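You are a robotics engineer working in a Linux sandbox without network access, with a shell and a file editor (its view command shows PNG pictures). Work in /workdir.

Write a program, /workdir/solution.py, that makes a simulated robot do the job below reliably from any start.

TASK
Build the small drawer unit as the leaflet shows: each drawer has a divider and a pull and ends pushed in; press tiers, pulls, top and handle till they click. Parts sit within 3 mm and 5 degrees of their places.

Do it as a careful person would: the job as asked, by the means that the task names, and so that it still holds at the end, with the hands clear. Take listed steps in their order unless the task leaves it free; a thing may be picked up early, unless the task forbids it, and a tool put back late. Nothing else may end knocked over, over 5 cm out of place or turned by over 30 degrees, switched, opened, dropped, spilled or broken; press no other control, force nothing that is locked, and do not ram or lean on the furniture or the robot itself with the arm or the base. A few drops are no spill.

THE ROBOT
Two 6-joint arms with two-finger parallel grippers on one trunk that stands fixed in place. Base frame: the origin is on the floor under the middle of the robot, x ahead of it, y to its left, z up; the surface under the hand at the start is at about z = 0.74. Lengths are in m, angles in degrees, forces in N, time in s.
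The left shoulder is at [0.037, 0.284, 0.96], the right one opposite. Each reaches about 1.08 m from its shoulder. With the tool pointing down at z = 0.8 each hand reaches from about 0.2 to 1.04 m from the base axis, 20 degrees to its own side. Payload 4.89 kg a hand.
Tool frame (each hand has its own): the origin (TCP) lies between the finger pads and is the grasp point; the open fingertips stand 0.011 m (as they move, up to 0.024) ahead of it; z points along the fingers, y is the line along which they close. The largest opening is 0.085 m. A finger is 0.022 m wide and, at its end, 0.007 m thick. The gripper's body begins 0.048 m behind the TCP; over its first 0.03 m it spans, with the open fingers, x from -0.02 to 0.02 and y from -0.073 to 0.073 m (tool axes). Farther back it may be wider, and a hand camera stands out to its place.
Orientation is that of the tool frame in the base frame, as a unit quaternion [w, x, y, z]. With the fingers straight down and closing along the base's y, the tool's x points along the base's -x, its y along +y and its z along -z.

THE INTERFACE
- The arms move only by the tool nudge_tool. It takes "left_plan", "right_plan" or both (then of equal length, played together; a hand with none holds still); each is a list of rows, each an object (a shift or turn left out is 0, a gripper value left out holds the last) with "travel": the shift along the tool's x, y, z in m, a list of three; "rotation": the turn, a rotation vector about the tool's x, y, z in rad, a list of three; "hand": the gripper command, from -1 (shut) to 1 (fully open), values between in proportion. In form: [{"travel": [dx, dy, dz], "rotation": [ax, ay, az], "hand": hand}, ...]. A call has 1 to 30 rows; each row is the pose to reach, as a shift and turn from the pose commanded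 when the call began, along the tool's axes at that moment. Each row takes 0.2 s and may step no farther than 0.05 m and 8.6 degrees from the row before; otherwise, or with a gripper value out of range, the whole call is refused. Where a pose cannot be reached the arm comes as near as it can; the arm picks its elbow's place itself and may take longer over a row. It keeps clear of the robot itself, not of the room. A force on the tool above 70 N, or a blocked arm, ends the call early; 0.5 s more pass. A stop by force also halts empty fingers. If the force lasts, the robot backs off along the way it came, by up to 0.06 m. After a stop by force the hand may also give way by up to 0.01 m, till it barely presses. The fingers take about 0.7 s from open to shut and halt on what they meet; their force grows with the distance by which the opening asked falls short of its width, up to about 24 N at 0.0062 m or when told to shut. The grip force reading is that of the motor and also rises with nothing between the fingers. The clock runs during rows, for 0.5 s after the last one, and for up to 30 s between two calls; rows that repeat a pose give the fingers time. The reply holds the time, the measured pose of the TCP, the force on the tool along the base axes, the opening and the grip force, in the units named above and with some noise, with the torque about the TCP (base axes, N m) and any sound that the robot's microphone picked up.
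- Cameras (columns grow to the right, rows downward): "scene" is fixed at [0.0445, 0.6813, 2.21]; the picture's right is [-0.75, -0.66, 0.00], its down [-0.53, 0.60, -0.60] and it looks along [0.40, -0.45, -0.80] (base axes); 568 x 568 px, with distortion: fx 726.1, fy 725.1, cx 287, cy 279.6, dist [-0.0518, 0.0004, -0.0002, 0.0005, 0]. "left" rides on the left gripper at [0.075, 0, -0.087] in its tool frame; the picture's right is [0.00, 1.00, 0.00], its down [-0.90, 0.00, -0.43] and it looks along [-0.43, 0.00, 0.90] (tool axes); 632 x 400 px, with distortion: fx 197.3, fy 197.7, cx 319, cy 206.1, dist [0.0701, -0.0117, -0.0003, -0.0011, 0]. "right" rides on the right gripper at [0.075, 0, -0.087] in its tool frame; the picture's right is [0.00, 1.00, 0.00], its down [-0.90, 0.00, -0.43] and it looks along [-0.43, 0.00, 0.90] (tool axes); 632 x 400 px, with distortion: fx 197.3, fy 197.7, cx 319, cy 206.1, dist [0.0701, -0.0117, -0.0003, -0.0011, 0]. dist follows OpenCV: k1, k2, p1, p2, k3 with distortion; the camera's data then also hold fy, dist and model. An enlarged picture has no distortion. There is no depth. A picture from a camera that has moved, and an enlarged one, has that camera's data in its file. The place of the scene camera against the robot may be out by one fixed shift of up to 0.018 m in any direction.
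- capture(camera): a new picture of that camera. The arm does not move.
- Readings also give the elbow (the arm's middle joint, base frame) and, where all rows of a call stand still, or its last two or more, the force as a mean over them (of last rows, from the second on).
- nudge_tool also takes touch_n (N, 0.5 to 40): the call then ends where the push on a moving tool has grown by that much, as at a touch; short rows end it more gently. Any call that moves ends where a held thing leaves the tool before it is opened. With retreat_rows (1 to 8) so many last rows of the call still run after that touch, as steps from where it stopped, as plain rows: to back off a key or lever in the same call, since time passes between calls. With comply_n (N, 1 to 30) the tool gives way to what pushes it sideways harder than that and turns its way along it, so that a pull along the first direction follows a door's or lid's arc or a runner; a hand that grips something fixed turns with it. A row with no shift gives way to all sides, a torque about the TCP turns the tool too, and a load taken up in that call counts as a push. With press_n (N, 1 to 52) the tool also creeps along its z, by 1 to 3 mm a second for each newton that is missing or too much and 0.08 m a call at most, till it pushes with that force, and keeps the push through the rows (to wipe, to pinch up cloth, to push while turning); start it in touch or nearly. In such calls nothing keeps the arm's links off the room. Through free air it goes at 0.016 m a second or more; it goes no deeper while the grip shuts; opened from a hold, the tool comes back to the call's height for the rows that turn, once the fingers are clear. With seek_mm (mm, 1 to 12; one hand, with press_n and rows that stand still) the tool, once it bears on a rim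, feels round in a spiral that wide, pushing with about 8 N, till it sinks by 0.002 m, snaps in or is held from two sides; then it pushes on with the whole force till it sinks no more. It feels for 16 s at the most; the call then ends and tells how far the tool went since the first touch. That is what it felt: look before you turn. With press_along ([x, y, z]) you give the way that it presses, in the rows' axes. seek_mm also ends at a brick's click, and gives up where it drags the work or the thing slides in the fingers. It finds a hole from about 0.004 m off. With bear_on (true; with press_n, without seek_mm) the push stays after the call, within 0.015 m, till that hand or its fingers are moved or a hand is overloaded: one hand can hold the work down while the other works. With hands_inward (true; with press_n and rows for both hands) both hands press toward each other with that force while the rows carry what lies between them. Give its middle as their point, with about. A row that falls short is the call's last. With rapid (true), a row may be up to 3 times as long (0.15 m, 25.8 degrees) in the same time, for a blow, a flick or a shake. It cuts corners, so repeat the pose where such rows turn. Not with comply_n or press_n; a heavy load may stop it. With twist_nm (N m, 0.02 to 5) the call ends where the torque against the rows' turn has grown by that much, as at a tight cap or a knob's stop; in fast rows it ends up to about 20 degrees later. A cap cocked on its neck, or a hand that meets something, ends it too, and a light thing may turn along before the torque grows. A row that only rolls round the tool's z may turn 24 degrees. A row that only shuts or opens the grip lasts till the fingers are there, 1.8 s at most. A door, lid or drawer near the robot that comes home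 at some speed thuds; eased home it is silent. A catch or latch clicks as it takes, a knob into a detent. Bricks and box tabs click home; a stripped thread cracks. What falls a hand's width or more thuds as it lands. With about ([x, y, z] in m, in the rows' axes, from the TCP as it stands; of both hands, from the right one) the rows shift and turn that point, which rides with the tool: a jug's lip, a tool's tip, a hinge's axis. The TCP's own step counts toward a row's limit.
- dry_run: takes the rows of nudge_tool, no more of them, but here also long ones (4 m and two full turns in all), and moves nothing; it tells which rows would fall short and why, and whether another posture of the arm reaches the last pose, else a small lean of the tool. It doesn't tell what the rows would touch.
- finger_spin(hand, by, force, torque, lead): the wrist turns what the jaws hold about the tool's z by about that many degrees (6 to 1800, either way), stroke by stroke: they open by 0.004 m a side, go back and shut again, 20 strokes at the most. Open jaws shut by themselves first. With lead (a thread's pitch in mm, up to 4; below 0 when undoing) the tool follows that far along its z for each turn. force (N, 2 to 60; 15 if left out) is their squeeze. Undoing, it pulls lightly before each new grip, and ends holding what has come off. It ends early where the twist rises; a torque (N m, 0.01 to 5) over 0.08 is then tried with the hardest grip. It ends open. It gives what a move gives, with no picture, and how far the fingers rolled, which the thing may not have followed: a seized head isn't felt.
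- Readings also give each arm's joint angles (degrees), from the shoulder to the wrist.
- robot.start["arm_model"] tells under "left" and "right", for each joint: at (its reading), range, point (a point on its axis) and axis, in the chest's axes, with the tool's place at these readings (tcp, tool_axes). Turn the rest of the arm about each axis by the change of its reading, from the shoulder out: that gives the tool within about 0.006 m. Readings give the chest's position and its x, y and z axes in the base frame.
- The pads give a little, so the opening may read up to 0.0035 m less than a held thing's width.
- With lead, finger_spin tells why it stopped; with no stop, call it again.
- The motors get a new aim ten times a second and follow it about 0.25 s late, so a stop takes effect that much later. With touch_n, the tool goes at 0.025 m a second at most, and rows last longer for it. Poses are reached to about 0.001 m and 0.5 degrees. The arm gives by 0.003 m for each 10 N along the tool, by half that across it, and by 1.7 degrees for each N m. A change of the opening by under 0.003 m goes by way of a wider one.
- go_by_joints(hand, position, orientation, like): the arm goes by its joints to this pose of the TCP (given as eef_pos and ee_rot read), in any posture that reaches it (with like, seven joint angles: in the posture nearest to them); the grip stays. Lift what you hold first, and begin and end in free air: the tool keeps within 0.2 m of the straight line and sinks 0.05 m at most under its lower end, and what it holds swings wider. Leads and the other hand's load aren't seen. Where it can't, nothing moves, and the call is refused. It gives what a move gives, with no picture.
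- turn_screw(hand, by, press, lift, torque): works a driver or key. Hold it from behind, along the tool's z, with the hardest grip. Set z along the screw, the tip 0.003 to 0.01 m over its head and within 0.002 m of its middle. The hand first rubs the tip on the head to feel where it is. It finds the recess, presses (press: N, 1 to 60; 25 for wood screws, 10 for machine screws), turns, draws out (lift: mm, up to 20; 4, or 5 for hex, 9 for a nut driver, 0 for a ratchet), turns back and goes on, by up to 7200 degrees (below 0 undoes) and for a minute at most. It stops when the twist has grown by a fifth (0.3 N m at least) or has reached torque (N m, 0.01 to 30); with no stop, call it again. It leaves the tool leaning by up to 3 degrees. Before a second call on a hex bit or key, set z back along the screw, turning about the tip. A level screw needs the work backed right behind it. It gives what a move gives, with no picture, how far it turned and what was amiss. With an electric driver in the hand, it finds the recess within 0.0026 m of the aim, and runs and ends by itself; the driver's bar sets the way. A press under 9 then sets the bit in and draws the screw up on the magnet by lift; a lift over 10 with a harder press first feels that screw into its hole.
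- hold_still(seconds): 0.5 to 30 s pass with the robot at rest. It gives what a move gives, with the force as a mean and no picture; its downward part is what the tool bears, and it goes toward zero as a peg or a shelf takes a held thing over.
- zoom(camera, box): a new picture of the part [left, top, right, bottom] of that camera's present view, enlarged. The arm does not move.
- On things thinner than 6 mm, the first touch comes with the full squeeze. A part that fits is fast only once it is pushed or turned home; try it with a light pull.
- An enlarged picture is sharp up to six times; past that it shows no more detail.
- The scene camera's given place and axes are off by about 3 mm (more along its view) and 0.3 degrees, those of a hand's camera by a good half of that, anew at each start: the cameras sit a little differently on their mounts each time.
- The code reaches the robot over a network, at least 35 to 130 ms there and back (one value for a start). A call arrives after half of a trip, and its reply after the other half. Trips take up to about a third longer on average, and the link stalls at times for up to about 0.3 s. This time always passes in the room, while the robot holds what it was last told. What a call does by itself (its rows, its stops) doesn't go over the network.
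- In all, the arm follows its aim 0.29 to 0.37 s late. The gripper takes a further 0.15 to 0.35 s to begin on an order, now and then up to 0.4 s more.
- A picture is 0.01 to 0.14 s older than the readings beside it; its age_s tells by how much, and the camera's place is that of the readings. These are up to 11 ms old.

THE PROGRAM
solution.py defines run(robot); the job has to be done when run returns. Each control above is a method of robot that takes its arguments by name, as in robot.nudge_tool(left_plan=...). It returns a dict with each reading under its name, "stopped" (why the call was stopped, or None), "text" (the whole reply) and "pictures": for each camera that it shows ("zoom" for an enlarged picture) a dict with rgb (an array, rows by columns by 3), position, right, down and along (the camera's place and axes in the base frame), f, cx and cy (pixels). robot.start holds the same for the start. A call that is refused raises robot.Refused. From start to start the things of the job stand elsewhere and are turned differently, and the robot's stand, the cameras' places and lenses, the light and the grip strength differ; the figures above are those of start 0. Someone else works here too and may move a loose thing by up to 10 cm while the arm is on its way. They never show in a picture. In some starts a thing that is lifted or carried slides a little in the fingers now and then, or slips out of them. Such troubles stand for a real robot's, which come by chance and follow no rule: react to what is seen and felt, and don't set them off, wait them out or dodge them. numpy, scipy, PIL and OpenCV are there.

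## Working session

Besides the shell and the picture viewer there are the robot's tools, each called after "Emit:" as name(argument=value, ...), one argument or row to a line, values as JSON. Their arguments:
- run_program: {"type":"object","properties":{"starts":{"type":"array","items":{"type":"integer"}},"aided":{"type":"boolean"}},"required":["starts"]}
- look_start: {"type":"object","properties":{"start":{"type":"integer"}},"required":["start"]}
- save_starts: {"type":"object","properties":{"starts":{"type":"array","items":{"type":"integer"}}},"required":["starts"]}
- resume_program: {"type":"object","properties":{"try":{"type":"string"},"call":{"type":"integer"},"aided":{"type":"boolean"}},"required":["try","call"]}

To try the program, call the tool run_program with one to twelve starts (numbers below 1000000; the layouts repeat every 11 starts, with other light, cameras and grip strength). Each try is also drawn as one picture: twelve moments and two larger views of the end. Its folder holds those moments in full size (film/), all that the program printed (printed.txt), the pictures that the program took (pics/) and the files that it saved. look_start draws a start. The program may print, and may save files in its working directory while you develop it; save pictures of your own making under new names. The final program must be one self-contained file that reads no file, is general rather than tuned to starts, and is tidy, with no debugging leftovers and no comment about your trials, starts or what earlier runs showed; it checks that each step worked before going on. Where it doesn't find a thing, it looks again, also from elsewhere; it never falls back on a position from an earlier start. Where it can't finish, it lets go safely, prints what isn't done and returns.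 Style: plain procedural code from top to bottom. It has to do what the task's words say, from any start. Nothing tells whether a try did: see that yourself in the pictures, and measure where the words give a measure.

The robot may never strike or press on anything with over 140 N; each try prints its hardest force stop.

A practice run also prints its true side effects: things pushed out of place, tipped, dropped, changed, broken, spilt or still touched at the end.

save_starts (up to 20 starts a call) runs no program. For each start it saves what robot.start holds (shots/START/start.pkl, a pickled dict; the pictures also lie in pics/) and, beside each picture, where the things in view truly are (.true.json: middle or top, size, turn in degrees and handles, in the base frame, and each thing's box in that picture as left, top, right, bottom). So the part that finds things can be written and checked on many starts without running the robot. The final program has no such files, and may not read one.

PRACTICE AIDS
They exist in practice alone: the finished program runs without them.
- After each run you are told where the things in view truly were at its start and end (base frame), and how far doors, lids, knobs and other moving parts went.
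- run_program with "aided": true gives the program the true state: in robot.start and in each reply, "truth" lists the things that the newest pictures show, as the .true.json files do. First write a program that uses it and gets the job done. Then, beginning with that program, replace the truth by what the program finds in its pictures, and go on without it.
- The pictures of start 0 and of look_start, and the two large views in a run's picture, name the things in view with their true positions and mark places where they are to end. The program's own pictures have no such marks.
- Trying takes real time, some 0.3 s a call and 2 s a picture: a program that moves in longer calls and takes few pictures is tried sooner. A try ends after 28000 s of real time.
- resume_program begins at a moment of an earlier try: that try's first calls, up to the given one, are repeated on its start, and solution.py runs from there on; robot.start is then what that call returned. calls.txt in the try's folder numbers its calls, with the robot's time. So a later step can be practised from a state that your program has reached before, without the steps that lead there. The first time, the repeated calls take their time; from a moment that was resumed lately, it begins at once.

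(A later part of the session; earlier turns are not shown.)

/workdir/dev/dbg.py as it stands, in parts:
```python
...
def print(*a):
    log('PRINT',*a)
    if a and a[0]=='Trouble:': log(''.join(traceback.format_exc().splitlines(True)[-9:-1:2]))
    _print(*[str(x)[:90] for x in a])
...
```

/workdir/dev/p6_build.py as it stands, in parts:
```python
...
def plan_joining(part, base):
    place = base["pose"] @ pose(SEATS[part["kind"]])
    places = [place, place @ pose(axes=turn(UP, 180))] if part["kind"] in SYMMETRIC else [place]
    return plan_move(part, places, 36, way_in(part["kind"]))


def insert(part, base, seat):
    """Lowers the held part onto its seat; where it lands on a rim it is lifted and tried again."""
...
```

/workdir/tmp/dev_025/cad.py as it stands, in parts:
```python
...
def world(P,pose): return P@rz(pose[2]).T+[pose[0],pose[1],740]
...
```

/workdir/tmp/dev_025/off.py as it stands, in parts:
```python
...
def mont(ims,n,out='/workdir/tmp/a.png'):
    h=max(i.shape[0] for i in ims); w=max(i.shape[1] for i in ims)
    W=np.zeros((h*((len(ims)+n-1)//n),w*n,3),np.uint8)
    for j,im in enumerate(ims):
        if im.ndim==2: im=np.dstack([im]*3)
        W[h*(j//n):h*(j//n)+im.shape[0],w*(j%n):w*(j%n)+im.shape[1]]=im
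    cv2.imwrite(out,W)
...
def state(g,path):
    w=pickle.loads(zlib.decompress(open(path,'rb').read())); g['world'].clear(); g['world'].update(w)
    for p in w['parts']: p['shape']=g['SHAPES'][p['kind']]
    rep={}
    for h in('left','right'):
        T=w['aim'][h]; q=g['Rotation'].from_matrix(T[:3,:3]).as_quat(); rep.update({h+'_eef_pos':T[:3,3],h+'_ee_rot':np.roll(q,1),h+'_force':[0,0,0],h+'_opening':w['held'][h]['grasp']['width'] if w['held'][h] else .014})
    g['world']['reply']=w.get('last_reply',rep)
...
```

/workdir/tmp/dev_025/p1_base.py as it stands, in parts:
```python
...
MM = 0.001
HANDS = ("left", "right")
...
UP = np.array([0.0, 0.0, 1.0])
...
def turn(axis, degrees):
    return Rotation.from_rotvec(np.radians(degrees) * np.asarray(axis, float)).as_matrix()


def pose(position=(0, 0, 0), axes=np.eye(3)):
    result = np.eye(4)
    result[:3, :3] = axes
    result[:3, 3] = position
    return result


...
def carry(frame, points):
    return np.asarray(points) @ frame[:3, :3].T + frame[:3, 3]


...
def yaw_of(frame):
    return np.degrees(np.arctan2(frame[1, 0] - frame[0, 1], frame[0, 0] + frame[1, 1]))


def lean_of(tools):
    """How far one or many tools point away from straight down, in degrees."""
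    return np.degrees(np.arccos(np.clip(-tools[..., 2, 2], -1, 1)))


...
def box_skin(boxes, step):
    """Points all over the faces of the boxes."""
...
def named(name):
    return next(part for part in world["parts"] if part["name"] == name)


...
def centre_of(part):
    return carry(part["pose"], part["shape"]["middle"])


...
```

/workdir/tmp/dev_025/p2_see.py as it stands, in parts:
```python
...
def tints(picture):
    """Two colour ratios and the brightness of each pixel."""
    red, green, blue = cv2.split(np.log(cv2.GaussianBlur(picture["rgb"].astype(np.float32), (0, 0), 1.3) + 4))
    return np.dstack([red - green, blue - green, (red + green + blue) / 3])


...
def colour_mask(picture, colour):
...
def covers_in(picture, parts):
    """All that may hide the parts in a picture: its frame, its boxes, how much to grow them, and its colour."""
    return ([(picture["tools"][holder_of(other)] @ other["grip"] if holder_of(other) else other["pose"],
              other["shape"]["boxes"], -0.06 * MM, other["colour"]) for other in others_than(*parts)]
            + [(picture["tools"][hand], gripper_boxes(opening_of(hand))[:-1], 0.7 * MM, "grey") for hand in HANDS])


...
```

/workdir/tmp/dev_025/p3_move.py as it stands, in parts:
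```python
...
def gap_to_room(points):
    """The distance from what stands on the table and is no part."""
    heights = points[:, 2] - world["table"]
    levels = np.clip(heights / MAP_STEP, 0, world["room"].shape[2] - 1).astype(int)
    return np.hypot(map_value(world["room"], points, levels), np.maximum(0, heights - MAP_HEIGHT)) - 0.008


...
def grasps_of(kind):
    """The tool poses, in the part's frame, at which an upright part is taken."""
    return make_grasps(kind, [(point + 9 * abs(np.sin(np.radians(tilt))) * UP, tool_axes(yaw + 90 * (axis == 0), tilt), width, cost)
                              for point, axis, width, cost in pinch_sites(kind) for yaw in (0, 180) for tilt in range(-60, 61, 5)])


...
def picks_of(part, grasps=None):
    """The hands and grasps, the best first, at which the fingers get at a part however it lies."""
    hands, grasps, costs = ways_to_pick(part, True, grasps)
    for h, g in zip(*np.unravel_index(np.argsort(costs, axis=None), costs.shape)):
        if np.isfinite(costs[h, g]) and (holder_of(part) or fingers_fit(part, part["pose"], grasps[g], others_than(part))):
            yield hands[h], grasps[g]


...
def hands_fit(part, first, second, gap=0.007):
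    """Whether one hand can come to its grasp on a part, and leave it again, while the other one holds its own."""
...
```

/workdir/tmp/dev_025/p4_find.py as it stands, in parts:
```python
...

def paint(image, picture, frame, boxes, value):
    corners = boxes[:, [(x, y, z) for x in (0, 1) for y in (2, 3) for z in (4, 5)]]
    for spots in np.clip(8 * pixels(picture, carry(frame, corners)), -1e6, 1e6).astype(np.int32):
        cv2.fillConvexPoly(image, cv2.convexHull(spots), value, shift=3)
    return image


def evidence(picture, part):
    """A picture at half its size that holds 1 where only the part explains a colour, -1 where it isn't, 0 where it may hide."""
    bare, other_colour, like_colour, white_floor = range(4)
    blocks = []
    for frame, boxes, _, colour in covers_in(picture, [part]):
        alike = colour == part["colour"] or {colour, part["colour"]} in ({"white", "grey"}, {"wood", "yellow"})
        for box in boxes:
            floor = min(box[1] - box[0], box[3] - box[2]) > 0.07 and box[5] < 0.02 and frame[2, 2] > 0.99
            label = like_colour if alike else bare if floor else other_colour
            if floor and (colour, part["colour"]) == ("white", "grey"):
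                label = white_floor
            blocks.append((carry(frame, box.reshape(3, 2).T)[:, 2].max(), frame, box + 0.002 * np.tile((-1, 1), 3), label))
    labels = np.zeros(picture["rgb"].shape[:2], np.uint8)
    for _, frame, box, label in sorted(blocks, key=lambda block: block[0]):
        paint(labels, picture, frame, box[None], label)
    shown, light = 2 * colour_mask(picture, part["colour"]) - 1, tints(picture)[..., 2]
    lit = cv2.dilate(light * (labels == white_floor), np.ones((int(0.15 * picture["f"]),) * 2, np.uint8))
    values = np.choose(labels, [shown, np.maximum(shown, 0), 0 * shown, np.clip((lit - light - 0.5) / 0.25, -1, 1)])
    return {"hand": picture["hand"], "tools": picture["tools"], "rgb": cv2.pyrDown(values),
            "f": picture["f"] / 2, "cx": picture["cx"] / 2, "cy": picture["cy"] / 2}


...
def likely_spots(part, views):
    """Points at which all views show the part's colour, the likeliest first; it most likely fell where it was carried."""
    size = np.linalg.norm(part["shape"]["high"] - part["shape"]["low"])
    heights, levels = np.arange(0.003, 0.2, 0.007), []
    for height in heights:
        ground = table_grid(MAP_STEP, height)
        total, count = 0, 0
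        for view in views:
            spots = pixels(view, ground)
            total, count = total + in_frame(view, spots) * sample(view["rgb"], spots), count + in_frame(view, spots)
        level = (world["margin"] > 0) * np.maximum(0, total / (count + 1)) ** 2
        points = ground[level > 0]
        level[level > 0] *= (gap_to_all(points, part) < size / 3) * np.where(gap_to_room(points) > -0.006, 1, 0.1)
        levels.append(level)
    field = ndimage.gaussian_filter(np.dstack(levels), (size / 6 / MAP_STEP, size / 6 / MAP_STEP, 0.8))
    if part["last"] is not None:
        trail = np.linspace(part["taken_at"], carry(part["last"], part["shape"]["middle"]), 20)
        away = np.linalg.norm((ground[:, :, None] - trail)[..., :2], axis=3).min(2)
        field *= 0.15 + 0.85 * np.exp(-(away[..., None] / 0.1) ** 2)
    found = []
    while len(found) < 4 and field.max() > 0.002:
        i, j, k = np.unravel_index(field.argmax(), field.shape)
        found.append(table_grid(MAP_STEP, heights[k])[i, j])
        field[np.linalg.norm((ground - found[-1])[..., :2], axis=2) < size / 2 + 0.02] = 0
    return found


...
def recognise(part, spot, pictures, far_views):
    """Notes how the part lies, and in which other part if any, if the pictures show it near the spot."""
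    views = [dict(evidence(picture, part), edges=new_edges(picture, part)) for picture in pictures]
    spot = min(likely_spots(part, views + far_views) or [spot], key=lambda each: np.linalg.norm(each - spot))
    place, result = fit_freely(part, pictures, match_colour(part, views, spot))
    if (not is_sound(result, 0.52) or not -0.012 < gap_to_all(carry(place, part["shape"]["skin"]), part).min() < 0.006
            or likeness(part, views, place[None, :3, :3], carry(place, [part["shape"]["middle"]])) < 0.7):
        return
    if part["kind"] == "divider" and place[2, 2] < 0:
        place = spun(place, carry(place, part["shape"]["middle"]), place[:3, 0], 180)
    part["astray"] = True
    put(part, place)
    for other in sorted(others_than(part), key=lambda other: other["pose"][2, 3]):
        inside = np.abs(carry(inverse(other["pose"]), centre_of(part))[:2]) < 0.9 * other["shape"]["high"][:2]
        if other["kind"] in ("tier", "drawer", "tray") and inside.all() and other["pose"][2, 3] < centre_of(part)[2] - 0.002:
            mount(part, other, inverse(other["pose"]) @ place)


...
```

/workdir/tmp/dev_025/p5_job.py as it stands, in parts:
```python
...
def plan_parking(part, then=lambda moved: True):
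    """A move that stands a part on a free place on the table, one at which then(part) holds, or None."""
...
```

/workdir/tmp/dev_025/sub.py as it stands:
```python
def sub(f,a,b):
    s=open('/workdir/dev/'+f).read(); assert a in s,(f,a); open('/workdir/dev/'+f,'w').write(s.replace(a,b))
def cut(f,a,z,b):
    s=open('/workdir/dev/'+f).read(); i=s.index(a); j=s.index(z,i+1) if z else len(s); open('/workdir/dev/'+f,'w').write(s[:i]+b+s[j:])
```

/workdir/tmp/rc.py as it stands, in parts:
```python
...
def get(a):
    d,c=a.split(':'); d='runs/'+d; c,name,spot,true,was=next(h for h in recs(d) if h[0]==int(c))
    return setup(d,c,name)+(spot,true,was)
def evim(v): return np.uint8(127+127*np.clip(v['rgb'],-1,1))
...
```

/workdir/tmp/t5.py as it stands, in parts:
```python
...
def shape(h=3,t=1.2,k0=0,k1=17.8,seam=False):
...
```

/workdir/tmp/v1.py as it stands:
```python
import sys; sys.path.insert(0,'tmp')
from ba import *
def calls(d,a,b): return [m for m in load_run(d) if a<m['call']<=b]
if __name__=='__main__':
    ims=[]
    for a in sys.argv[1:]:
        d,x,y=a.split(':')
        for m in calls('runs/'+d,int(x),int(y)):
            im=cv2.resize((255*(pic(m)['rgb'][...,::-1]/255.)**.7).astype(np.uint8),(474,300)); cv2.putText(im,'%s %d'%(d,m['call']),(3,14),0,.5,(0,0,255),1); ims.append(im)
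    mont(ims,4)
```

View /workdir/tmp/a.png

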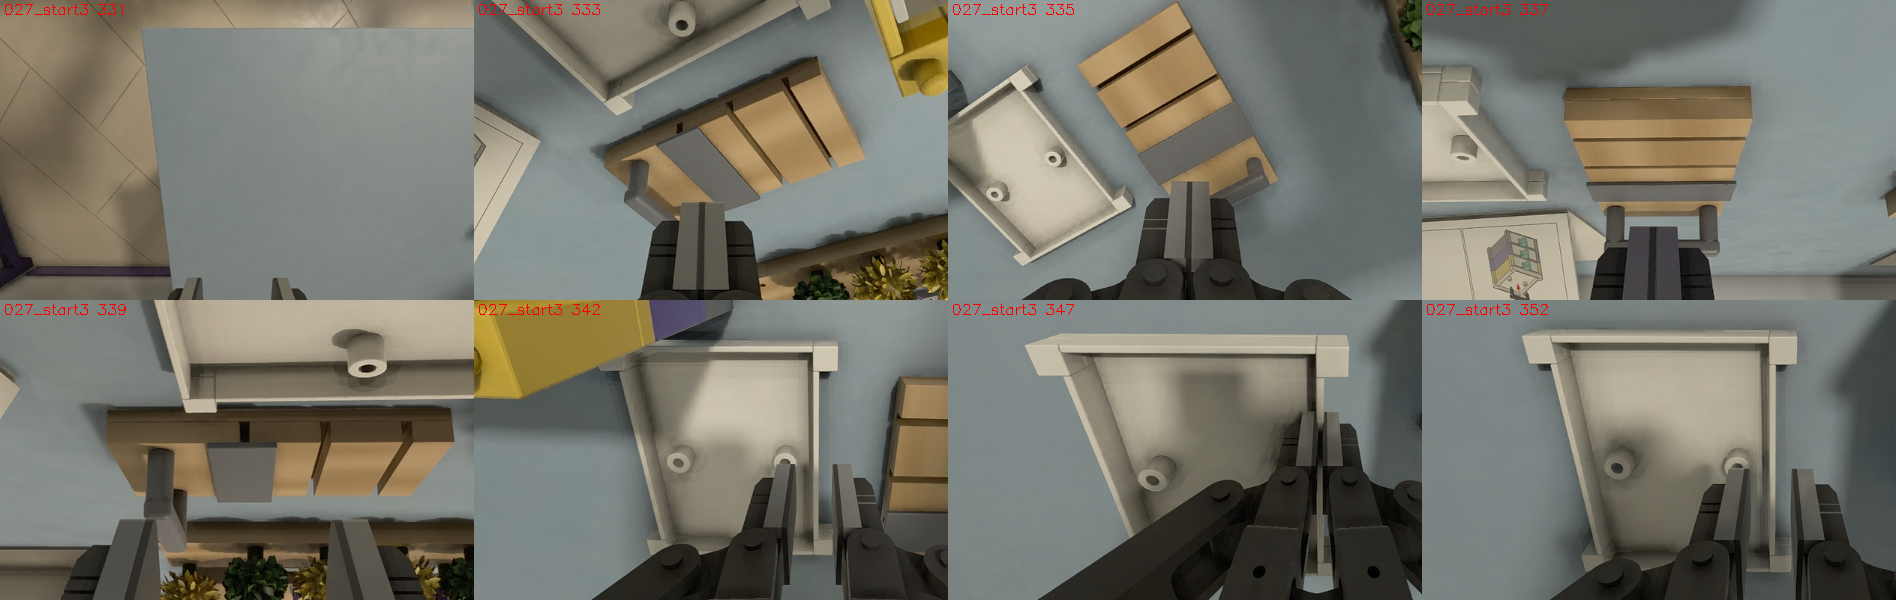

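```bash
cd /workdir; cat tmp/ed.py | head -20; cat dev/sub.py; nproc; cat > tmp/t11.py <<'E'
# which plans exist for a pull in each resting pose, in free space
import sys; sys.path.insert(0,'tmp')
from rc import *
state(g,'runs/027_start2/state_305.pkl'); world['held']=dict.fromkeys(HANDS); world['setbacks']=0
part=named('pull 1'); S=part['shape']; base=named('drawer 1')
def lie(up,yaw,xy):
    up=np.array(up,float); up/=np.linalg.norm(up); R=turn(UP,yaw)@Rotation.align_vectors([UP],[up])[0].as_matrix()
    L=pose(np.r_[xy,0]-R@S['middle'],R); L[2,3]+=world['table']+.0003-carry(L,box_skin(S['boxes'],.003))[:,2].min(); return L
for up in eval(sys.argv[1]):
  for yaw in range(0,360,60):
    part['pose']=lie(up,yaw,(.80,-.27)); t=time.time()
    picks=list(picks_of(part)); res=collections.Counter()
    seconds=[gr for gr in grasps_of('pull') if round(lean_of(gr['tool'])) in (0,15,30,45)]
    first=None
    for i,(h,a) in enumerate(picks):
        for b in seconds:
            if -0.8 < b["tool"][:3, 2] @ a["tool"][:3, 2] < 0.6 and hands_fit(part,a,b):
                res[(round(a['width']*1000),round(lean_of(part['pose']@a['tool'])),round(b['width']*1000),round(lean_of(b['tool'])))]+=1; first=first or i
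    j=plan_joining(part,base); pk=plan_parking(part)
    print(up,yaw,len(picks),dict(collections.Counter(round(a['width']*1000) for h,a in picks)),'first',first,dict(res),'join',j and round(j['grasp']['width']*1000),'park',pk and (round(pk['grasp']['width']*1000),round(lean_of(pk['grasp']['tool']))),'%.0fs'%(time.time()-t),flush=True)
E
(python tmp/t11.py "[(.81,.58,0)]" > tmp/o1 2>&1 & python tmp/t11.py "[(0,-1,0)]" > tmp/o2 2>&1 & python tmp/t11.py "[(0,0,-1)]" > tmp/o3 2>&1 & python tmp/t11.py "[(1,0,0)]" > tmp/o4 2>&1 ; wait); cut -c1-420 tmp/o[1-4]
```

```text
import sys; sys.path.insert(0,'/workdir/dev')
from sub import *
sub('p6_build.py','''        if 0.006 < part["pose"][2, 3] - aim[2, 3] < 0.02 and kind in LEANING:
            guide(hand, steps[-1:], 0.0025, touch_n=4)
''','''        low, high, force = CHAMFERS[kind]
        if low < part["pose"][2, 3] - aim[2, 3] < high and world["clicks"] <= clicks:
            guide(hand, steps[-1:], 0.0015, touch_n=force)
''')
sub('p6_build.py','''PRESS_SPOTS = {''','''# A part that is stopped between these heights over its seat may slide in along a chamfer, if pushed on with this force.
CHAMFERS = {"drawer": (0.006, 0.02, 4), "pull": (0.0035, 0.01, 5), "divider": (0.006, 0.02, 4),
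            "tier": (0.0035, 0.008, 8), "tray": (0.0035, 0.008, 8), "handle": (0.0035, 0.012, 9)}
PRESS_SPOTS = {''')
sub('p6_build.py','''place @ pose((0, MM, MM)) for place in (entry, seat)], touch_n=4)''','''place @ pose((0, MM, height + MM)) for place in (entry, seat)], touch_n=4)''')
sub('p6_build.py','(3, 6, 10, 15, 20, 25)','(3, 6, 10, 15)')
sub('p6_build.py','''    result = {"edges": -1.0}
    for height in (0, RIMS[part["kind"]]):
        place = base["pose"] @ seat @ pose(height * UP)
        if result''','''    result, home = {"edges": -1.0}, base["pose"] @ seat
    left_at = shifted(home, (part["pose"] - home)[:3, 3] * (1, 1, 0))
    for place in (home, left_at, shifted(home, RIMS[part["kind"]] * UP)):
def sub(f,a,b):
    s=open('/workdir/dev/'+f).read(); assert a in s,(f,a); open('/workdir/dev/'+f,'w').write(s.replace(a,b))
def cut(f,a,z,b):
    s=open('/workdir/dev/'+f).read(); i=s.index(a); j=s.index(z,i+1) if z else len(s); open('/workdir/dev/'+f,'w').write(s[:i]+b+s[j:])
2
(0.81, 0.58, 0) 0 28 {18: 28} first 23 {(18, 54, 32, 0): 2, (18, 54, 32, 15): 2, (18, 54, 32, 30): 2, (18, 54, 32, 45): 2} join None park None 32s
(0.81, 0.58, 0) 60 10 {18: 10} first 9 {(18, 54, 32, 0): 2, (18, 54, 32, 15): 2, (18, 54, 32, 30): 2, (18, 54, 32, 45): 2} join None park None 16s
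(0.81, 0.58, 0) 120 22 {18: 22} first 20 {(18, 54, 32, 0): 2, (18, 54, 32, 15): 2, (18, 54, 32, 30): 2, (18, 54, 32, 45): 2} join None park None 16s
(0.81, 0.58, 0) 180 25 {18: 25} first 23 {(18, 54, 32, 0): 2, (18, 54, 32, 15): 2, (18, 54, 32, 30): 2, (18, 54, 32, 45): 2} join None park None 17s
(0.81, 0.58, 0) 240 10 {18: 10} first None {} join None park None 15s
(0.81, 0.58, 0) 300 21 {18: 21} first None {} join None park None 21s
(0, -1, 0) 0 74 {14: 22, 32: 14, 18: 18, 13: 20} first 2 {(32, 0, 24, 0): 8, (18, 0, 32, 45): 4, (18, 0, 32, 30): 4, (18, 0, 32, 15): 6, (18, 0, 32, 0): 4, (18, 15, 32, 45): 8, (18, 15, 32, 30): 8, (18, 15, 32, 15): 12, (18, 15, 32, 0): 8, (18, 30, 32, 45): 8, (18, 30, 32, 30): 8, (18, 30, 32, 15): 8, (18, 30, 32, 0): 8, (32, 15, 24, 15): 8, (32, 15, 24, 0): 4, (18, 45, 32, 45): 12, (18, 45, 32, 30): 12, (13, 30, 32,
(0, -1, 0) 60 79 {14: 20, 18: 28, 32: 14, 13: 17} first 1 {(18, 0, 32, 45): 8, (18, 0, 32, 30): 8, (18, 0, 32, 15): 12, (18, 0, 32, 0): 8, (32, 0, 24, 0): 8, (18, 15, 32, 45): 16, (18, 15, 32, 30): 16, (18, 15, 32, 15): 24, (18, 15, 32, 0): 16, (18, 30, 32, 45): 16, (18, 30, 32, 30): 16, (18, 30, 32, 15): 16, (18, 30, 32, 0): 16, (32, 15, 24, 15): 8, (32, 15, 24, 0): 4, (18, 45, 32, 45): 12, (18, 45, 32, 30): 12, (13
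(0, -1, 0) 120 80 {14: 18, 18: 38, 32: 12, 13: 12} first 1 {(18, 0, 32, 45): 8, (18, 0, 32, 30): 8, (18, 0, 32, 15): 12, (18, 0, 32, 0): 8, (32, 0, 24, 0): 8, (18, 15, 32, 45): 16, (18, 15, 32, 30): 16, (18, 15, 32, 15): 24, (18, 15, 32, 0): 16, (18, 30, 32, 45): 24, (18, 30, 32, 30): 24, (18, 30, 32, 15): 24, (18, 30, 32, 0): 24, (32, 15, 24, 15): 8, (32, 15, 24, 0): 4, (18, 45, 32, 45): 24, (18, 45, 32, 30): 24, (1
(0, -1, 0) 180 64 {14: 22, 32: 12, 18: 18, 13: 12} first 2 {(32, 0, 24, 0): 8, (18, 0, 32, 45): 4, (18, 0, 32, 30): 4, (18, 0, 32, 15): 6, (18, 0, 32, 0): 4, (18, 15, 32, 45): 8, (18, 15, 32, 30): 8, (18, 15, 32, 15): 12, (18, 15, 32, 0): 8, (18, 30, 32, 45): 8, (18, 30, 32, 30): 8, (18, 30, 32, 15): 8, (18, 30, 32, 0): 8, (32, 15, 24, 15): 8, (32, 15, 24, 0): 4, (18, 45, 32, 45): 12, (18, 45, 32, 30): 12, (13, 30, 3
(0, -1, 0) 240 66 {14: 20, 18: 28, 32: 12, 13: 6} first 1 {(18, 0, 32, 45): 8, (18, 0, 32, 30): 8, (18, 0, 32, 15): 12, (18, 0, 32, 0): 8, (32, 0, 24, 0): 8, (18, 15, 32, 45): 16, (18, 15, 32, 30): 16, (18, 15, 32, 15): 24, (18, 15, 32, 0): 16, (18, 30, 32, 45): 16, (18, 30, 32, 30): 16, (18, 30, 32, 15): 16, (18, 30, 32, 0): 16, (32, 15, 24, 15): 8, (32, 15, 24, 0): 4, (18, 45, 32, 45): 12, (18, 45, 32, 30): 12, (13
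(0, -1, 0) 300 68 {14: 18, 18: 38, 32: 10, 13: 2} first 1 {(18, 0, 32, 45): 8, (18, 0, 32, 30): 8, (18, 0, 32, 15): 12, (18, 0, 32, 0): 8, (32, 0, 24, 0): 8, (18, 15, 32, 45): 16, (18, 15, 32, 30): 16, (18, 15, 32, 15): 24, (18, 15, 32, 0): 16, (18, 30, 32, 45): 24, (18, 30, 32, 30): 24, (18, 30, 32, 15): 24, (18, 30, 32, 0): 24, (32, 15, 24, 15): 8, (32, 15, 24, 0): 4, (18, 45, 32, 45): 24, (18, 45, 32, 30): 24, (13
(0, 0, -1) 0 41 {32: 26, 24: 13, 14: 2} first 2 {(24, 0, 32, 45): 8, (24, 15, 32, 45): 16, (32, 30, 24, 30): 16, (24, 30, 32, 30): 8, (24, 30, 32, 45): 8, (32, 30, 24, 45): 8, (32, 45, 24, 15): 24, (32, 45, 24, 0): 12, (32, 45, 24, 45): 8, (32, 45, 24, 30): 8, (24, 45, 32, 30): 6, (24, 45, 32, 45): 6} join None park None 34s
(0, 0, -1) 60 46 {32: 23, 24: 23} first 1 {(24, 0, 32, 45): 16, (24, 15, 32, 45): 32, (32, 30, 24, 30): 16, (24, 30, 32, 30): 16, (24, 30, 32, 45): 16, (32, 30, 24, 45): 8, (24, 45, 32, 30): 6, (24, 45, 32, 45): 6, (32, 45, 24, 15): 4, (32, 45, 24, 0): 2} join None park None 23s
(0, 0, -1) 120 52 {24: 30, 32: 22} first 2 {(24, 0, 32, 45): 16, (24, 15, 32, 45): 32, (24, 30, 32, 30): 24, (24, 30, 32, 45): 24, (32, 30, 24, 30): 16, (32, 30, 24, 45): 8, (24, 45, 32, 30): 12, (24, 45, 32, 45): 12, (32, 45, 24, 15): 8, (32, 45, 24, 0): 4} join None park None 27s
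(0, 0, -1) 180 43 {32: 26, 24: 13, 14: 4} first 1 {(24, 0, 32, 45): 8, (24, 15, 32, 45): 16, (32, 30, 24, 30): 16, (24, 30, 32, 30): 8, (24, 30, 32, 45): 8, (32, 30, 24, 45): 8, (32, 45, 24, 15): 24, (32, 45, 24, 0): 12, (32, 45, 24, 45): 16, (32, 45, 24, 30): 16, (24, 45, 32, 30): 6, (24, 45, 32, 45): 6} join None park None 26s
(0, 0, -1) 240 49 {32: 23, 24: 23, 14: 3} first 1 {(24, 0, 32, 45): 16, (24, 15, 32, 45): 32, (24, 30, 32, 30): 16, (24, 30, 32, 45): 16, (32, 30, 24, 30): 24, (32, 30, 24, 45): 12, (24, 45, 32, 30): 6, (24, 45, 32, 45): 6, (32, 45, 24, 45): 4, (32, 45, 24, 30): 4, (32, 45, 24, 15): 4, (32, 45, 24, 0): 2} join None park None 21s
(0, 0, -1) 300 54 {32: 22, 24: 30, 14: 2} first 1 {(24, 0, 32, 45): 16, (24, 15, 32, 45): 32, (32, 30, 24, 30): 16, (24, 30, 32, 30): 24, (24, 30, 32, 45): 24, (32, 30, 24, 45): 8, (32, 45, 24, 45): 8, (32, 45, 24, 30): 8, (32, 45, 24, 15): 8, (32, 45, 24, 0): 4, (24, 45, 32, 30): 12, (24, 45, 32, 45): 12} join None park None 25s
(1, 0, 0) 0 65 {24: 31, 18: 34} first 29 {(18, 45, 32, 45): 8, (18, 45, 32, 30): 8, (18, 60, 32, 45): 4, (18, 60, 32, 30): 4, (18, 60, 32, 15): 4, (18, 60, 32, 0): 4} join 24 park (24, 55) 34s
(1, 0, 0) 60 69 {24: 39, 18: 30} first 61 {(24, 45, 32, 30): 4, (24, 45, 32, 45): 4} join 24 park (24, 55) 24s
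(1, 0, 0) 120 75 {24: 49, 18: 26} first 38 {(24, 45, 32, 30): 16, (24, 45, 32, 45): 16} join 24 park (24, 45) 27s
(1, 0, 0) 180 53 {24: 19, 18: 34} first 23 {(24, 45, 32, 30): 12, (24, 45, 32, 45): 12, (18, 45, 32, 45): 16, (18, 45, 32, 30): 16, (24, 60, 32, 30): 4, (24, 60, 32, 45): 4} join None park None 68s
(1, 0, 0) 240 65 {24: 35, 18: 30} first 35 {(18, 45, 32, 45): 12, (18, 45, 32, 30): 12, (24, 45, 32, 30): 8, (24, 45, 32, 45): 8, (24, 60, 32, 30): 4, (24, 60, 32, 45): 4, (18, 60, 32, 45): 4, (18, 60, 32, 30): 4, (18, 60, 32, 15): 4, (18, 60, 32, 0): 4} join None park (24, 60) 18s
(1, 0, 0) 300 84 {24: 58, 18: 26} first 41 {(24, 45, 32, 30): 8, (24, 45, 32, 45): 8, (18, 45, 32, 45): 8, (18, 45, 32, 30): 8, (24, 60, 32, 30): 4, (24, 60, 32, 45): 4, (18, 60, 32, 45): 4, (18, 60, 32, 30): 4, (18, 60, 32, 15): 4, (18, 60, 32, 0): 4} join 24 park (24, 55) 16s
```

```bash
cd /workdir; grep -hE "^>> pick_up \('pull" runs/02[0-7]_*/log.txt | awk -F, '{print $6}' | sort | uniq -c; grep -E "^>> pick_up \('pull.*13\.[35]," runs/02[0-7]_*/log.txt | cut -c1-150; grep -hE "^>> hand_over" runs/02[0-7]_*/log.txt | cut -c1-30 | sort | uniq -c; awk '/== state 136/,/== state 242/' runs/027_start0/log.txt | grep -E "^(>>|<<|PRINT|==)" | grep -vE "likely|survey" | cut -c1-200 | head -50
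```

```text
     20  13.3
      2  17.8
    165  24.0
      7  31.8
runs/021_start15/log.txt:>> pick_up ('pull 3', 'right', 'tilt', 30, 'w', 13.3, [-0.0, -22.0, 29.0], 4.5)
runs/021_start18/log.txt:>> pick_up ('pull 3', 'right', 'tilt', 20, 'w', 13.3, [-0.0, -18.0, 29.0], 3.7)
runs/022_start15/log.txt:>> pick_up ('pull 3', 'right', 'tilt', 30, 'w', 13.3, [-0.0, -22.0, 29.0], 5.6)
runs/022_start26/log.txt:>> pick_up ('pull 3', 'right', 'tilt', 30, 'w', 13.3, [-0.0, -22.0, 29.0], 4.5)
runs/023_start4/log.txt:>> pick_up ('pull 1', 'right', 'tilt', 0, 'w', 13.3, [0.0, -10.0, 27.0], 2.2)
runs/023_start4/log.txt:>> pick_up ('pull 3', 'right', 'tilt', 10, 'w', 13.3, [-0.0, -20.0, 29.0], 4.5)
runs/023_start4/log.txt:>> pick_up ('pull 1', 'right', 'tilt', 0, 'w', 13.3, [0.0, -10.0, 27.0], 2.2)
runs/023_start4/log.txt:>> pick_up ('pull 1', 'right', 'tilt', 17, 'w', 13.3, [-0.0, -23.0, 28.0], 4.6)
runs/023_start4/log.txt:>> pick_up ('pull 3', 'right', 'tilt', 15, 'w', 13.3, [-0.0, -23.0, 28.0], 4.0)
runs/023_start4/log.txt:>> pick_up ('pull 3', 'right', 'tilt', 0, 'w', 13.3, [0.0, -10.0, 27.0], 2.6)
runs/023_start4/log.txt:>> pick_up ('pull 3', 'right', 'tilt', 0, 'w', 13.3, [0.0, -10.0, 27.0], 2.6)
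runs/024_start5/log.txt:>> pick_up ('pull 3', 'right', 'tilt', 26, 'w', 13.3, [-0.0, -20.0, 29.0], 4.1)
runs/024_start7/log.txt:>> pick_up ('pull 2', 'right', 'tilt', 20, 'w', 13.3, [-0.0, -18.0, 29.0], 3.7)
runs/025_start15/log.txt:>> pick_up ('pull 2', 'right', 'tilt', 30, 'w', 13.3, [-0.0, -22.0, 29.0], 4.5)
runs/025_start15/log.txt:>> pick_up ('pull 3', 'right', 'tilt', 30, 'w', 13.3, [-0.0, -22.0, 29.0], 4.5)
runs/025_start29/log.txt:>> pick_up ('pull 2', 'right', 'tilt', 20, 'w', 13.3, [-0.0, -18.0, 29.0], 3.7)
runs/025_start37/log.txt:>> pick_up ('pull 3', 'right', 'tilt', 30, 'w', 13.3, [-0.0, -22.0, 29.0], 4.5)
runs/027_start0/log.txt:>> pick_up ('pull 1', 'right', 'tilt', 55, 'w', 13.3, [-0.0, -23.0, 28.0], 6.2)
runs/027_start6/log.txt:>> pick_up ('pull 1', 'right', 'tilt', 1, 'w', 13.3, [0.0, -10.0, 27.0], 2.3)
runs/027_start7/log.txt:>> pick_up ('pull 1', 'right', 'tilt', 20, 'w', 13.3, [-0.0, -18.0, 29.0], 3.7)
      8 >> hand_over ('divider 1', 'le
      2 >> hand_over ('divider 1', 'ri
      6 >> hand_over ('divider 2', 'le
      2 >> hand_over ('divider 2', 'ri
      1 >> hand_over ('divider 3', 'le
      3 >> hand_over ('divider 3', 'ri
      2 >> hand_over ('handle', 'left'
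      3 >> hand_over ('handle', 'right
      5 >> hand_over ('pull 1', 'right
      1 >> hand_over ('pull 2', 'left'
      2 >> hand_over ('pull 2', 'right
      1 >> hand_over ('pull 3', 'left'
      1 >> hand_over ('pull 3', 'right
== state 136 recover real 690
>> take_stock None
== state 151 hunt pull 1 real 731
>> hunt pull 1
== state 160 recognise pull 1 real 775
>> recognise ([770.0, -95.0, 744.0], [([764.0, -92.0, 752.0], -12.0, 90)])
<< fit_freely ([0.66, 0.94, 665.01], [763.8, -91.9, 752.5], [0.0, -1.0, 0.0], 'gap', -0.1, True)
<< fit_freely  likeness 1.45
<< recognise ([763.8, -91.9, 752.5], 'up', [0.0, -1.0, 0.0], None)
<< hunt ([763.8, -91.9, 752.5], 'up', [0.0, -1.0, 0.0], 'yaw', -12, 'TRUE', [([764.0, -92.0, 752.0], -12.0, 90)])
== state 160 pull real 810
>> advance pull
>> tug ('pull 1', [10.4, -38.6, -0.0], 'right', 32)
== state 175 recognise pull 1 real 900
>> recognise ([774.0, -131.0, 753.0], [([774.0, -129.0, 752.0], 1.0, 90)])
<< fit_freely ([0.65, 0.92, 622.48], [773.9, -129.2, 752.8], [-0.01, -1.0, -0.01], 'gap', 0.0, True)
<< fit_freely  likeness 1.40
<< recognise ([773.9, -129.2, 752.8], 'up', [-0.01, -1.0, -0.01], None)
== state 175 pull real 930
>> advance pull
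>> pick_up ('pull 1', 'right', 'tilt', 55, 'w', 13.3, [-0.0, -23.0, 28.0], 6.2)
<< refit_in_hand [-1.6, -0.0, 1.4, -0.33, 0.15, -0.39]
<< guide [-0.9, -0.5, 1.3, -0.13, 0.15, 0.22]
<< guide [-1.0, -0.5, 19.9, 0.01, 0.04, 0.19]
<< guide [0.7, -1.1, 1.0, 0.11, -0.0, 0.0]
<< guide [-0.1, -0.3, 0.6, 0.12, 0.04, 0.19]
<< guide [0.1, 0.1, 20.4, 0.12, 0.04, 0.19]
<< guide [0.6, -0.7, 0.5, 0.0, 0.0, 0.0]
<< refit_in_hand [-1.4, -0.0, 1.5, -0.36, -0.18, 0.06]
<< guide [-0.2, -0.1, 0.2, 0.1, -0.04, 0.15]
<< guide [-0.4, 0.2, 20.3, 0.35, 0.22, 0.11]
<< guide [-0.0, -0.4, 0.6, 0.0, 0.0, 0.0]
<< guide [1.0, 0.4, 0.4, -0.01, -0.15, -0.25]
<< guide [0.6, -0.5, 10.1, -0.01, -0.15, -0.25]
<< guide [0.1, -0.2, 9.6, -0.01, -0.15, -0.25]
<< guide [0.4, 0.2, 0.7, 0.0, 0.0, 0.0]
<< refit_in_hand [-0.6, -0.1, 1.8, -0.43, -2.79, 0.18]
<< guide [-0.5, -0.3, 1.4, 0.2, -0.05, 0.19]
<< guide [0.4, 0.5, 20.4, 0.2, -0.02, 0.08]
<< guide [-0.0, -0.1, -0.4, -0.0, -0.03, 0.11]
<< guide [0.2, 0.0, -0.5, 0.2, -0.05, 0.19]
<< guide [0.0, -0.2, 10.2, 0.06, -0.03, -0.28]
<< guide [0.2, -0.2, 9.5, 0.06, -0.03, -0.28]
<< guide [1.5, 0.5, -1.1, 0.0, 0.0, 0.0]
<< refit_in_hand [0.6, 0.0, 2.3, -0.27, -6.42, 0.07]
<< guide [-0.3, 0.4, 0.7, -0.09, -0.09, -0.2]
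<< guide [0.4, 1.1, 20.8, -0.09, -0.09, -0.2]
<< guide [-1.0, 0.4, -1.6, 0.0, 0.0, 0.0]
<< guide [-0.0, 0.7, -0.6, -0.09, -0.09, -0.2]
<< guide [0.2, 0.5, 20.2, -0.09, -0.2, -0.22]
```

```bash
cd /workdir; awk '/== state 319/,/== state 403/' runs/027_start0/log.txt | grep -E "^(>>|<<|PRINT|==)" | grep -vE "likely|survey|guide" | cut -c1-200 | head -30; python tmp/v1.py 027_start0:151:184
```

```text
== state 319 recover real 1339
>> take_stock None
>> lay_down right
== state 339 hunt pull 1 real 1408
>> hunt pull 1
== state 348 recognise pull 1 real 1452
>> recognise ([725.0, -195.0, 744.0], [([721.0, -196.0, 749.0], 89.0, 180)])
<< fit_freely ([0.75, 0.91, 845.71], [721.8, -195.4, 750.1], [0.0, 0.0, -1.0], 'gap', -0.1, True)
<< fit_freely  likeness 1.64
<< recognise ([721.8, -195.4, 750.1], 'up', [0.0, 0.0, -1.0], None)
<< hunt ([721.8, -195.4, 750.1], 'up', [0.0, 0.0, -1.0], 'yaw', 165, 'TRUE', [([721.0, -196.0, 749.0], 89.0, 180)])
== state 348 pull real 1479
>> advance pull
>> hand_over ('pull 1', 'right', [828.2, -191.3, 930.7, 0.93, -145.05, -100.3], [0.0, 0.0, -9.9, 0.0, 0.0, 0.0], [0.0, 23.5, 25.9, 100.84, -100.84, 41.77])
>> pick_up ('pull 1', 'right', 'tilt', 0, 'w', 24.0, [0.0, 0.0, -10.0], 0.0)
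<< refit_in_hand [-1.1, 0.4, 0.2, 0.31, -0.02, 0.17]
== state 364 pull real 1564
>> advance pull
>> set_down ('pull 1', [780.0, -165.0, 741.2, 0.0, 0.0, 120.0])
<< refit_in_hand [-0.5, -0.0, -0.4, -0.1, -0.61, 0.08]
== state 371 pull real 1596
>> advance pull
>> pick_up ('pull 1', 'right', 'tilt', 0, 'w', 24.0, [0.0, 0.0, 27.0], 0.4)
<< refit_in_hand [-0.3, 0.1, -0.1, 0.04, -0.49, 0.32]
<< inspect ('pull 1', [0.3, 0.0, 1.0, -0.83, -0.41, 0.15])
== state 387 divider real 1654
>> advance divider
>> pick_up ('divider 3', 'left', 'tilt', 0, 'w', 2.9, [0.0, 0.0, 38.0], 0.0)
<< refit_in_hand [1.3, 0.0, -0.6, 0.04, -0.4, 0.03]
<< inspect ('divider 3', [0.0, 0.3, -1.0, 0.22, -0.24, 0.11])
```

View /workdir/tmp/a.png

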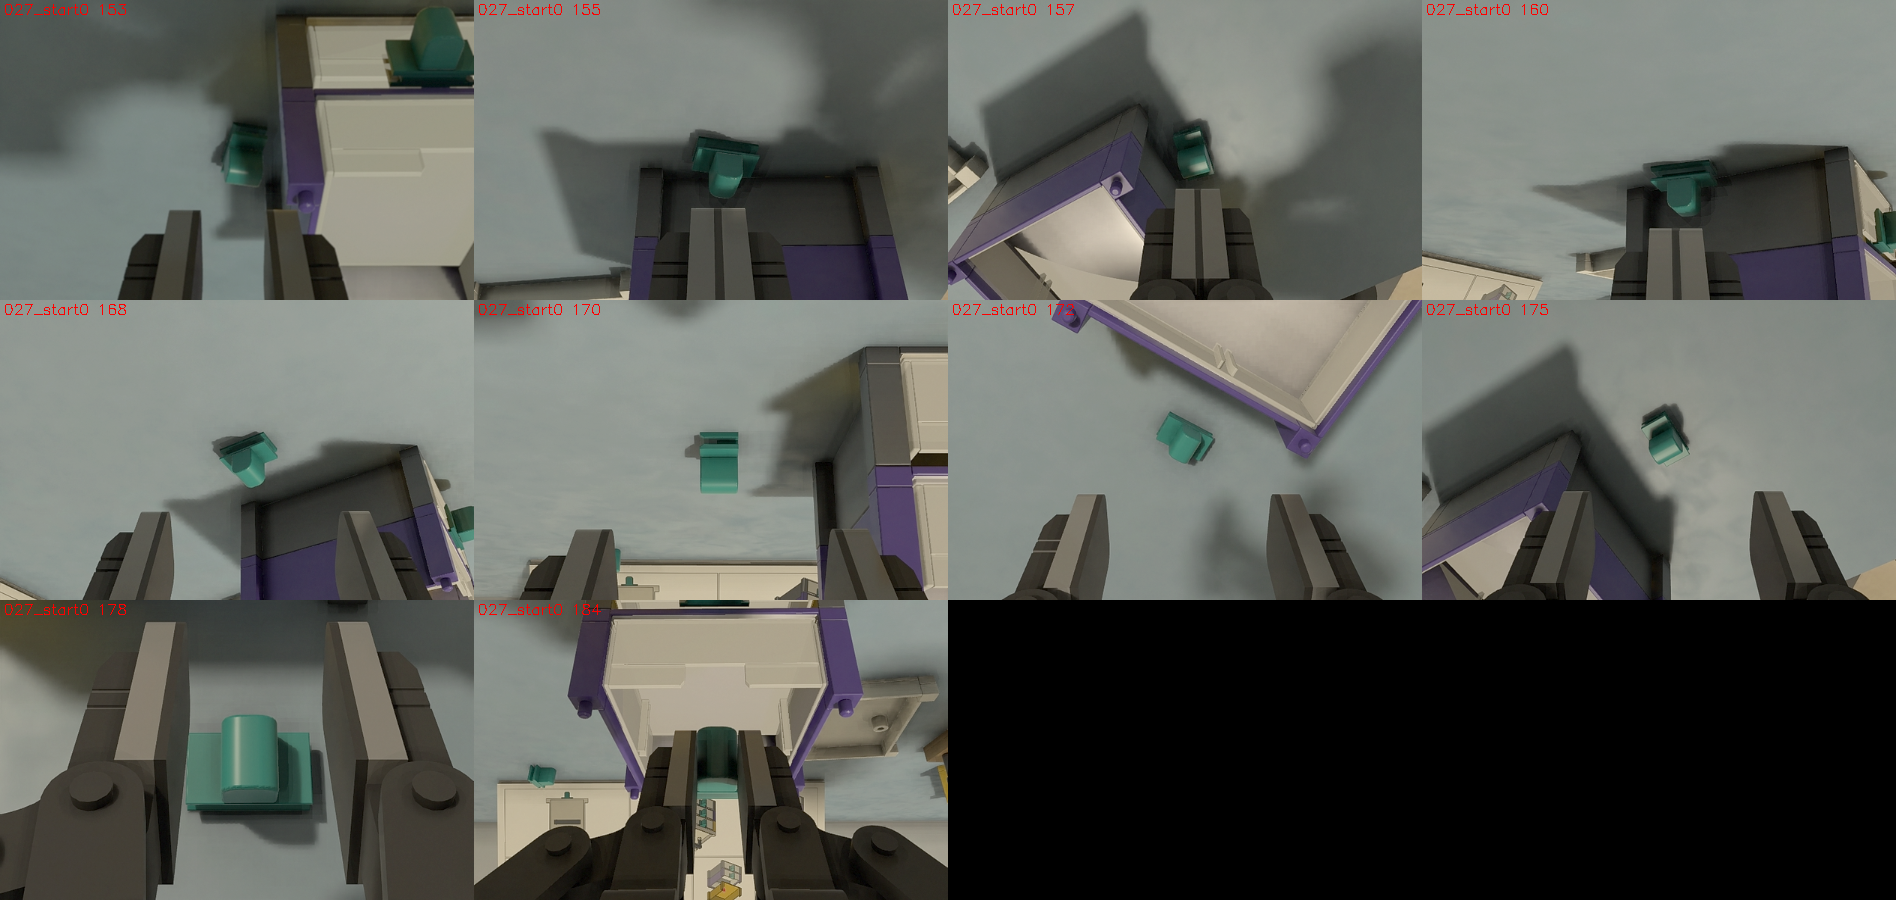

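```bash
cd /workdir; mkdir -p tmp/dev_027 && cp dev/p*.py tmp/dev_027/; cat > tmp/ed.py <<'E'
import sys; sys.path.insert(0,'/workdir/dev')
from sub import *
sub('p2_see.py','0.7 * MM, "grey") for hand in HANDS])','0.7 * MM, "hand") for hand in HANDS])')
cut('p4_find.py','    bare, other_colour, like_colour, white_floor = range(4)','    return {"hand": picture["hand"]','''    bare, other_colour, like_colour, white_floor, grey_ground = range(5)
    blocks = []
    for frame, boxes, _, colour in covers_in(picture, [part]):
        alike = colour == part["colour"] or {colour, part["colour"]} in LOOK_ALIKES
        for box in boxes:
            floor = min(box[1] - box[0], box[3] - box[2]) > 0.07 and box[5] < 0.02 and frame[2, 2] > 0.99
            label = like_colour if alike else bare if floor else other_colour
            if floor and (colour, part["colour"]) == ("white", "grey"):
                label = white_floor
            if (colour, part["colour"]) == ("grey", "white"):
                label = grey_ground
            blocks.append((carry(frame, box.reshape(3, 2).T)[:, 2].max(), frame, box + 0.002 * np.tile((-1, 1), 3), label))
    labels = np.zeros(picture["rgb"].shape[:2], np.uint8)
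    for _, frame, box, label in sorted(blocks, key=lambda block: block[0]):
        paint(labels, picture, frame, box[None], label)
    shown, light = 2 * colour_mask(picture, part["colour"]) - 1, tints(picture)[..., 2]
    lit = cv2.dilate(light * (labels == white_floor), np.ones((int(0.15 * picture["f"]),) * 2, np.uint8))
    values = np.choose(labels, [shown, np.maximum(shown, 0), 0 * shown, np.clip((lit - light - 0.5) / 0.25, -1, 1),
                                np.maximum(shown, 0) * (1 - colour_mask(picture, "grey"))])
''')
sub('p4_find.py','''def paint(image''','''LOOK_ALIKES = ({"white", "grey"}, {"hand", "grey"}, {"hand", "white"}, {"wood", "yellow"})


def paint(image''')
sub('p4_find.py','np.where(gap_to_room(points) > -0.006, 1, 0.1)','np.where(gap_to_room(points) > size / 12 - 0.009, 1, 0.1)')
sub('p4_find.py','''    spot = min(likely_spots(part, views + far_views) or [spot], key=lambda each: np.linalg.norm(each - spot))
''','''    spot = next((each for each in likely_spots(part, views + far_views) if np.linalg.norm(each - spot) < 0.08), spot)
''')
E
python tmp/ed.py; cat tmp/t7.py; cat > tmp/t12.py <<'E'
import sys; sys.path.insert(0,'tmp')
from rc import *
a=sys.argv[1]
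part,far,close,spot,true,was=get(a)
fv=[evidence(p,part) for p in far]; print(np.round(np.array(likely_spots(part,fv))*1000))
cv=[evidence(p,part) for p in close]; print(np.round(np.array(likely_spots(part,fv+cv))*1000))
mont([cv2.cvtColor(cv2.resize(evim(v),(474,300)),cv2.COLOR_GRAY2BGR) for v in fv+cv],4)
t=time.time(); recognise(part,spot,close,fv); print(true,None if part['pose'] is None else (np.round(centre_of(part)*1000),np.round(part['pose'][2,:3],2),yaw_of(part['pose']),part['base'] and part['base']['name']),time.time()-t)
E
python tmp/t12.py 027_start4:104
```

```text
# all recognise cases: t7.py [kind|run:call ...]
import sys; sys.path.insert(0,'tmp')
from rc import *
args=[a for a in sys.argv[1:] if '=' not in a]
for a in sys.argv[1:]:
    if '=' in a: exec(a,g)
cases=[a for a in args if ':' in a]
for d in sorted(glob.glob('runs/02[4-9]_*')+glob.glob('runs/03*')):
    cases+=['%s:%d'%(d[5:],r[0]) for r in recs(d) if any(k in r[1] for k in args)]
ff=g['fit_freely']; last={}
def spy(part,pics,poses):
    r=ff(part,pics,poses); last.update(T=r[0],r=r[1]); return r
g['fit_freely']=spy; ims=[]
for a in cases:
    t=time.time(); part,far,close,spot,true,was=get(a); last.clear()
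    recognise(part,spot,close,[evidence(p,part) for p in far]); t=time.time()-t
    T,r=last['T'],last['r']; c=carry(T,part['shape']['middle']); views=[dict(evidence(p,part),edges=new_edges(p,part)) for p in close]
    w=g['CW'],g['EW']; L=[]
    for g['CW'],g['EW'] in((1,0),(0,1)): L.append(likeness(part,views,T[None,:3,:3],c[None])[0])
    g['CW'],g['EW']=w
    tr=min(true,key=lambda q:np.linalg.norm(np.array(q[0])-1000*c),default=([0,0,0],0,0)); off=np.linalg.norm(np.array(tr[0])-1000*c)
    print('%-16s %-9s'%(a[2:],part['name']),'TRUE ' if off<3.5 else 'off%3.0f'%min(off,999),'e%.2f c%.2f g%4.0f Lc%5.2f Le%5.2f gap%5.1f'%(r['edges'],r['colour'],r['gain'],*L,1000*gap_to_all(carry(T,part['shape']['skin']),part).min()),'ACC' if part['pose'] is not None else '   ',np.round(T[2,:3],2),tr[1:],'%.0fs'%t,flush=True)
    if len(cases)<7: ims+=[cv2.resize(overlay(g,p,[dict(part,pose=T)],1),(474,297)) for p in close]+[cv2.resize(np.uint8(np.clip(200*np.linalg.norm(v['edges'],axis=2),0,255)),(474,297)) for v in views]
if ims: mont(ims,4)
[[ 715.  -30.  771.]
 [ 815.  -40.  743.]
 [1035. -250.  806.]
 [1020.  -65.  820.]]
[[ 725.  -30.  778.]
 [ 820.  -60.  764.]
 [1035. -255.  806.]
 [1185.  230.  785.]]
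[([730.0, -35.0, 782.0], -93.0, 31)] (array([730., -35., 782.]), array([ 0.52, -0.  ,  0.85]), np.float64(-93.26195852059557), 'grey tier') 15.0046706199646
```

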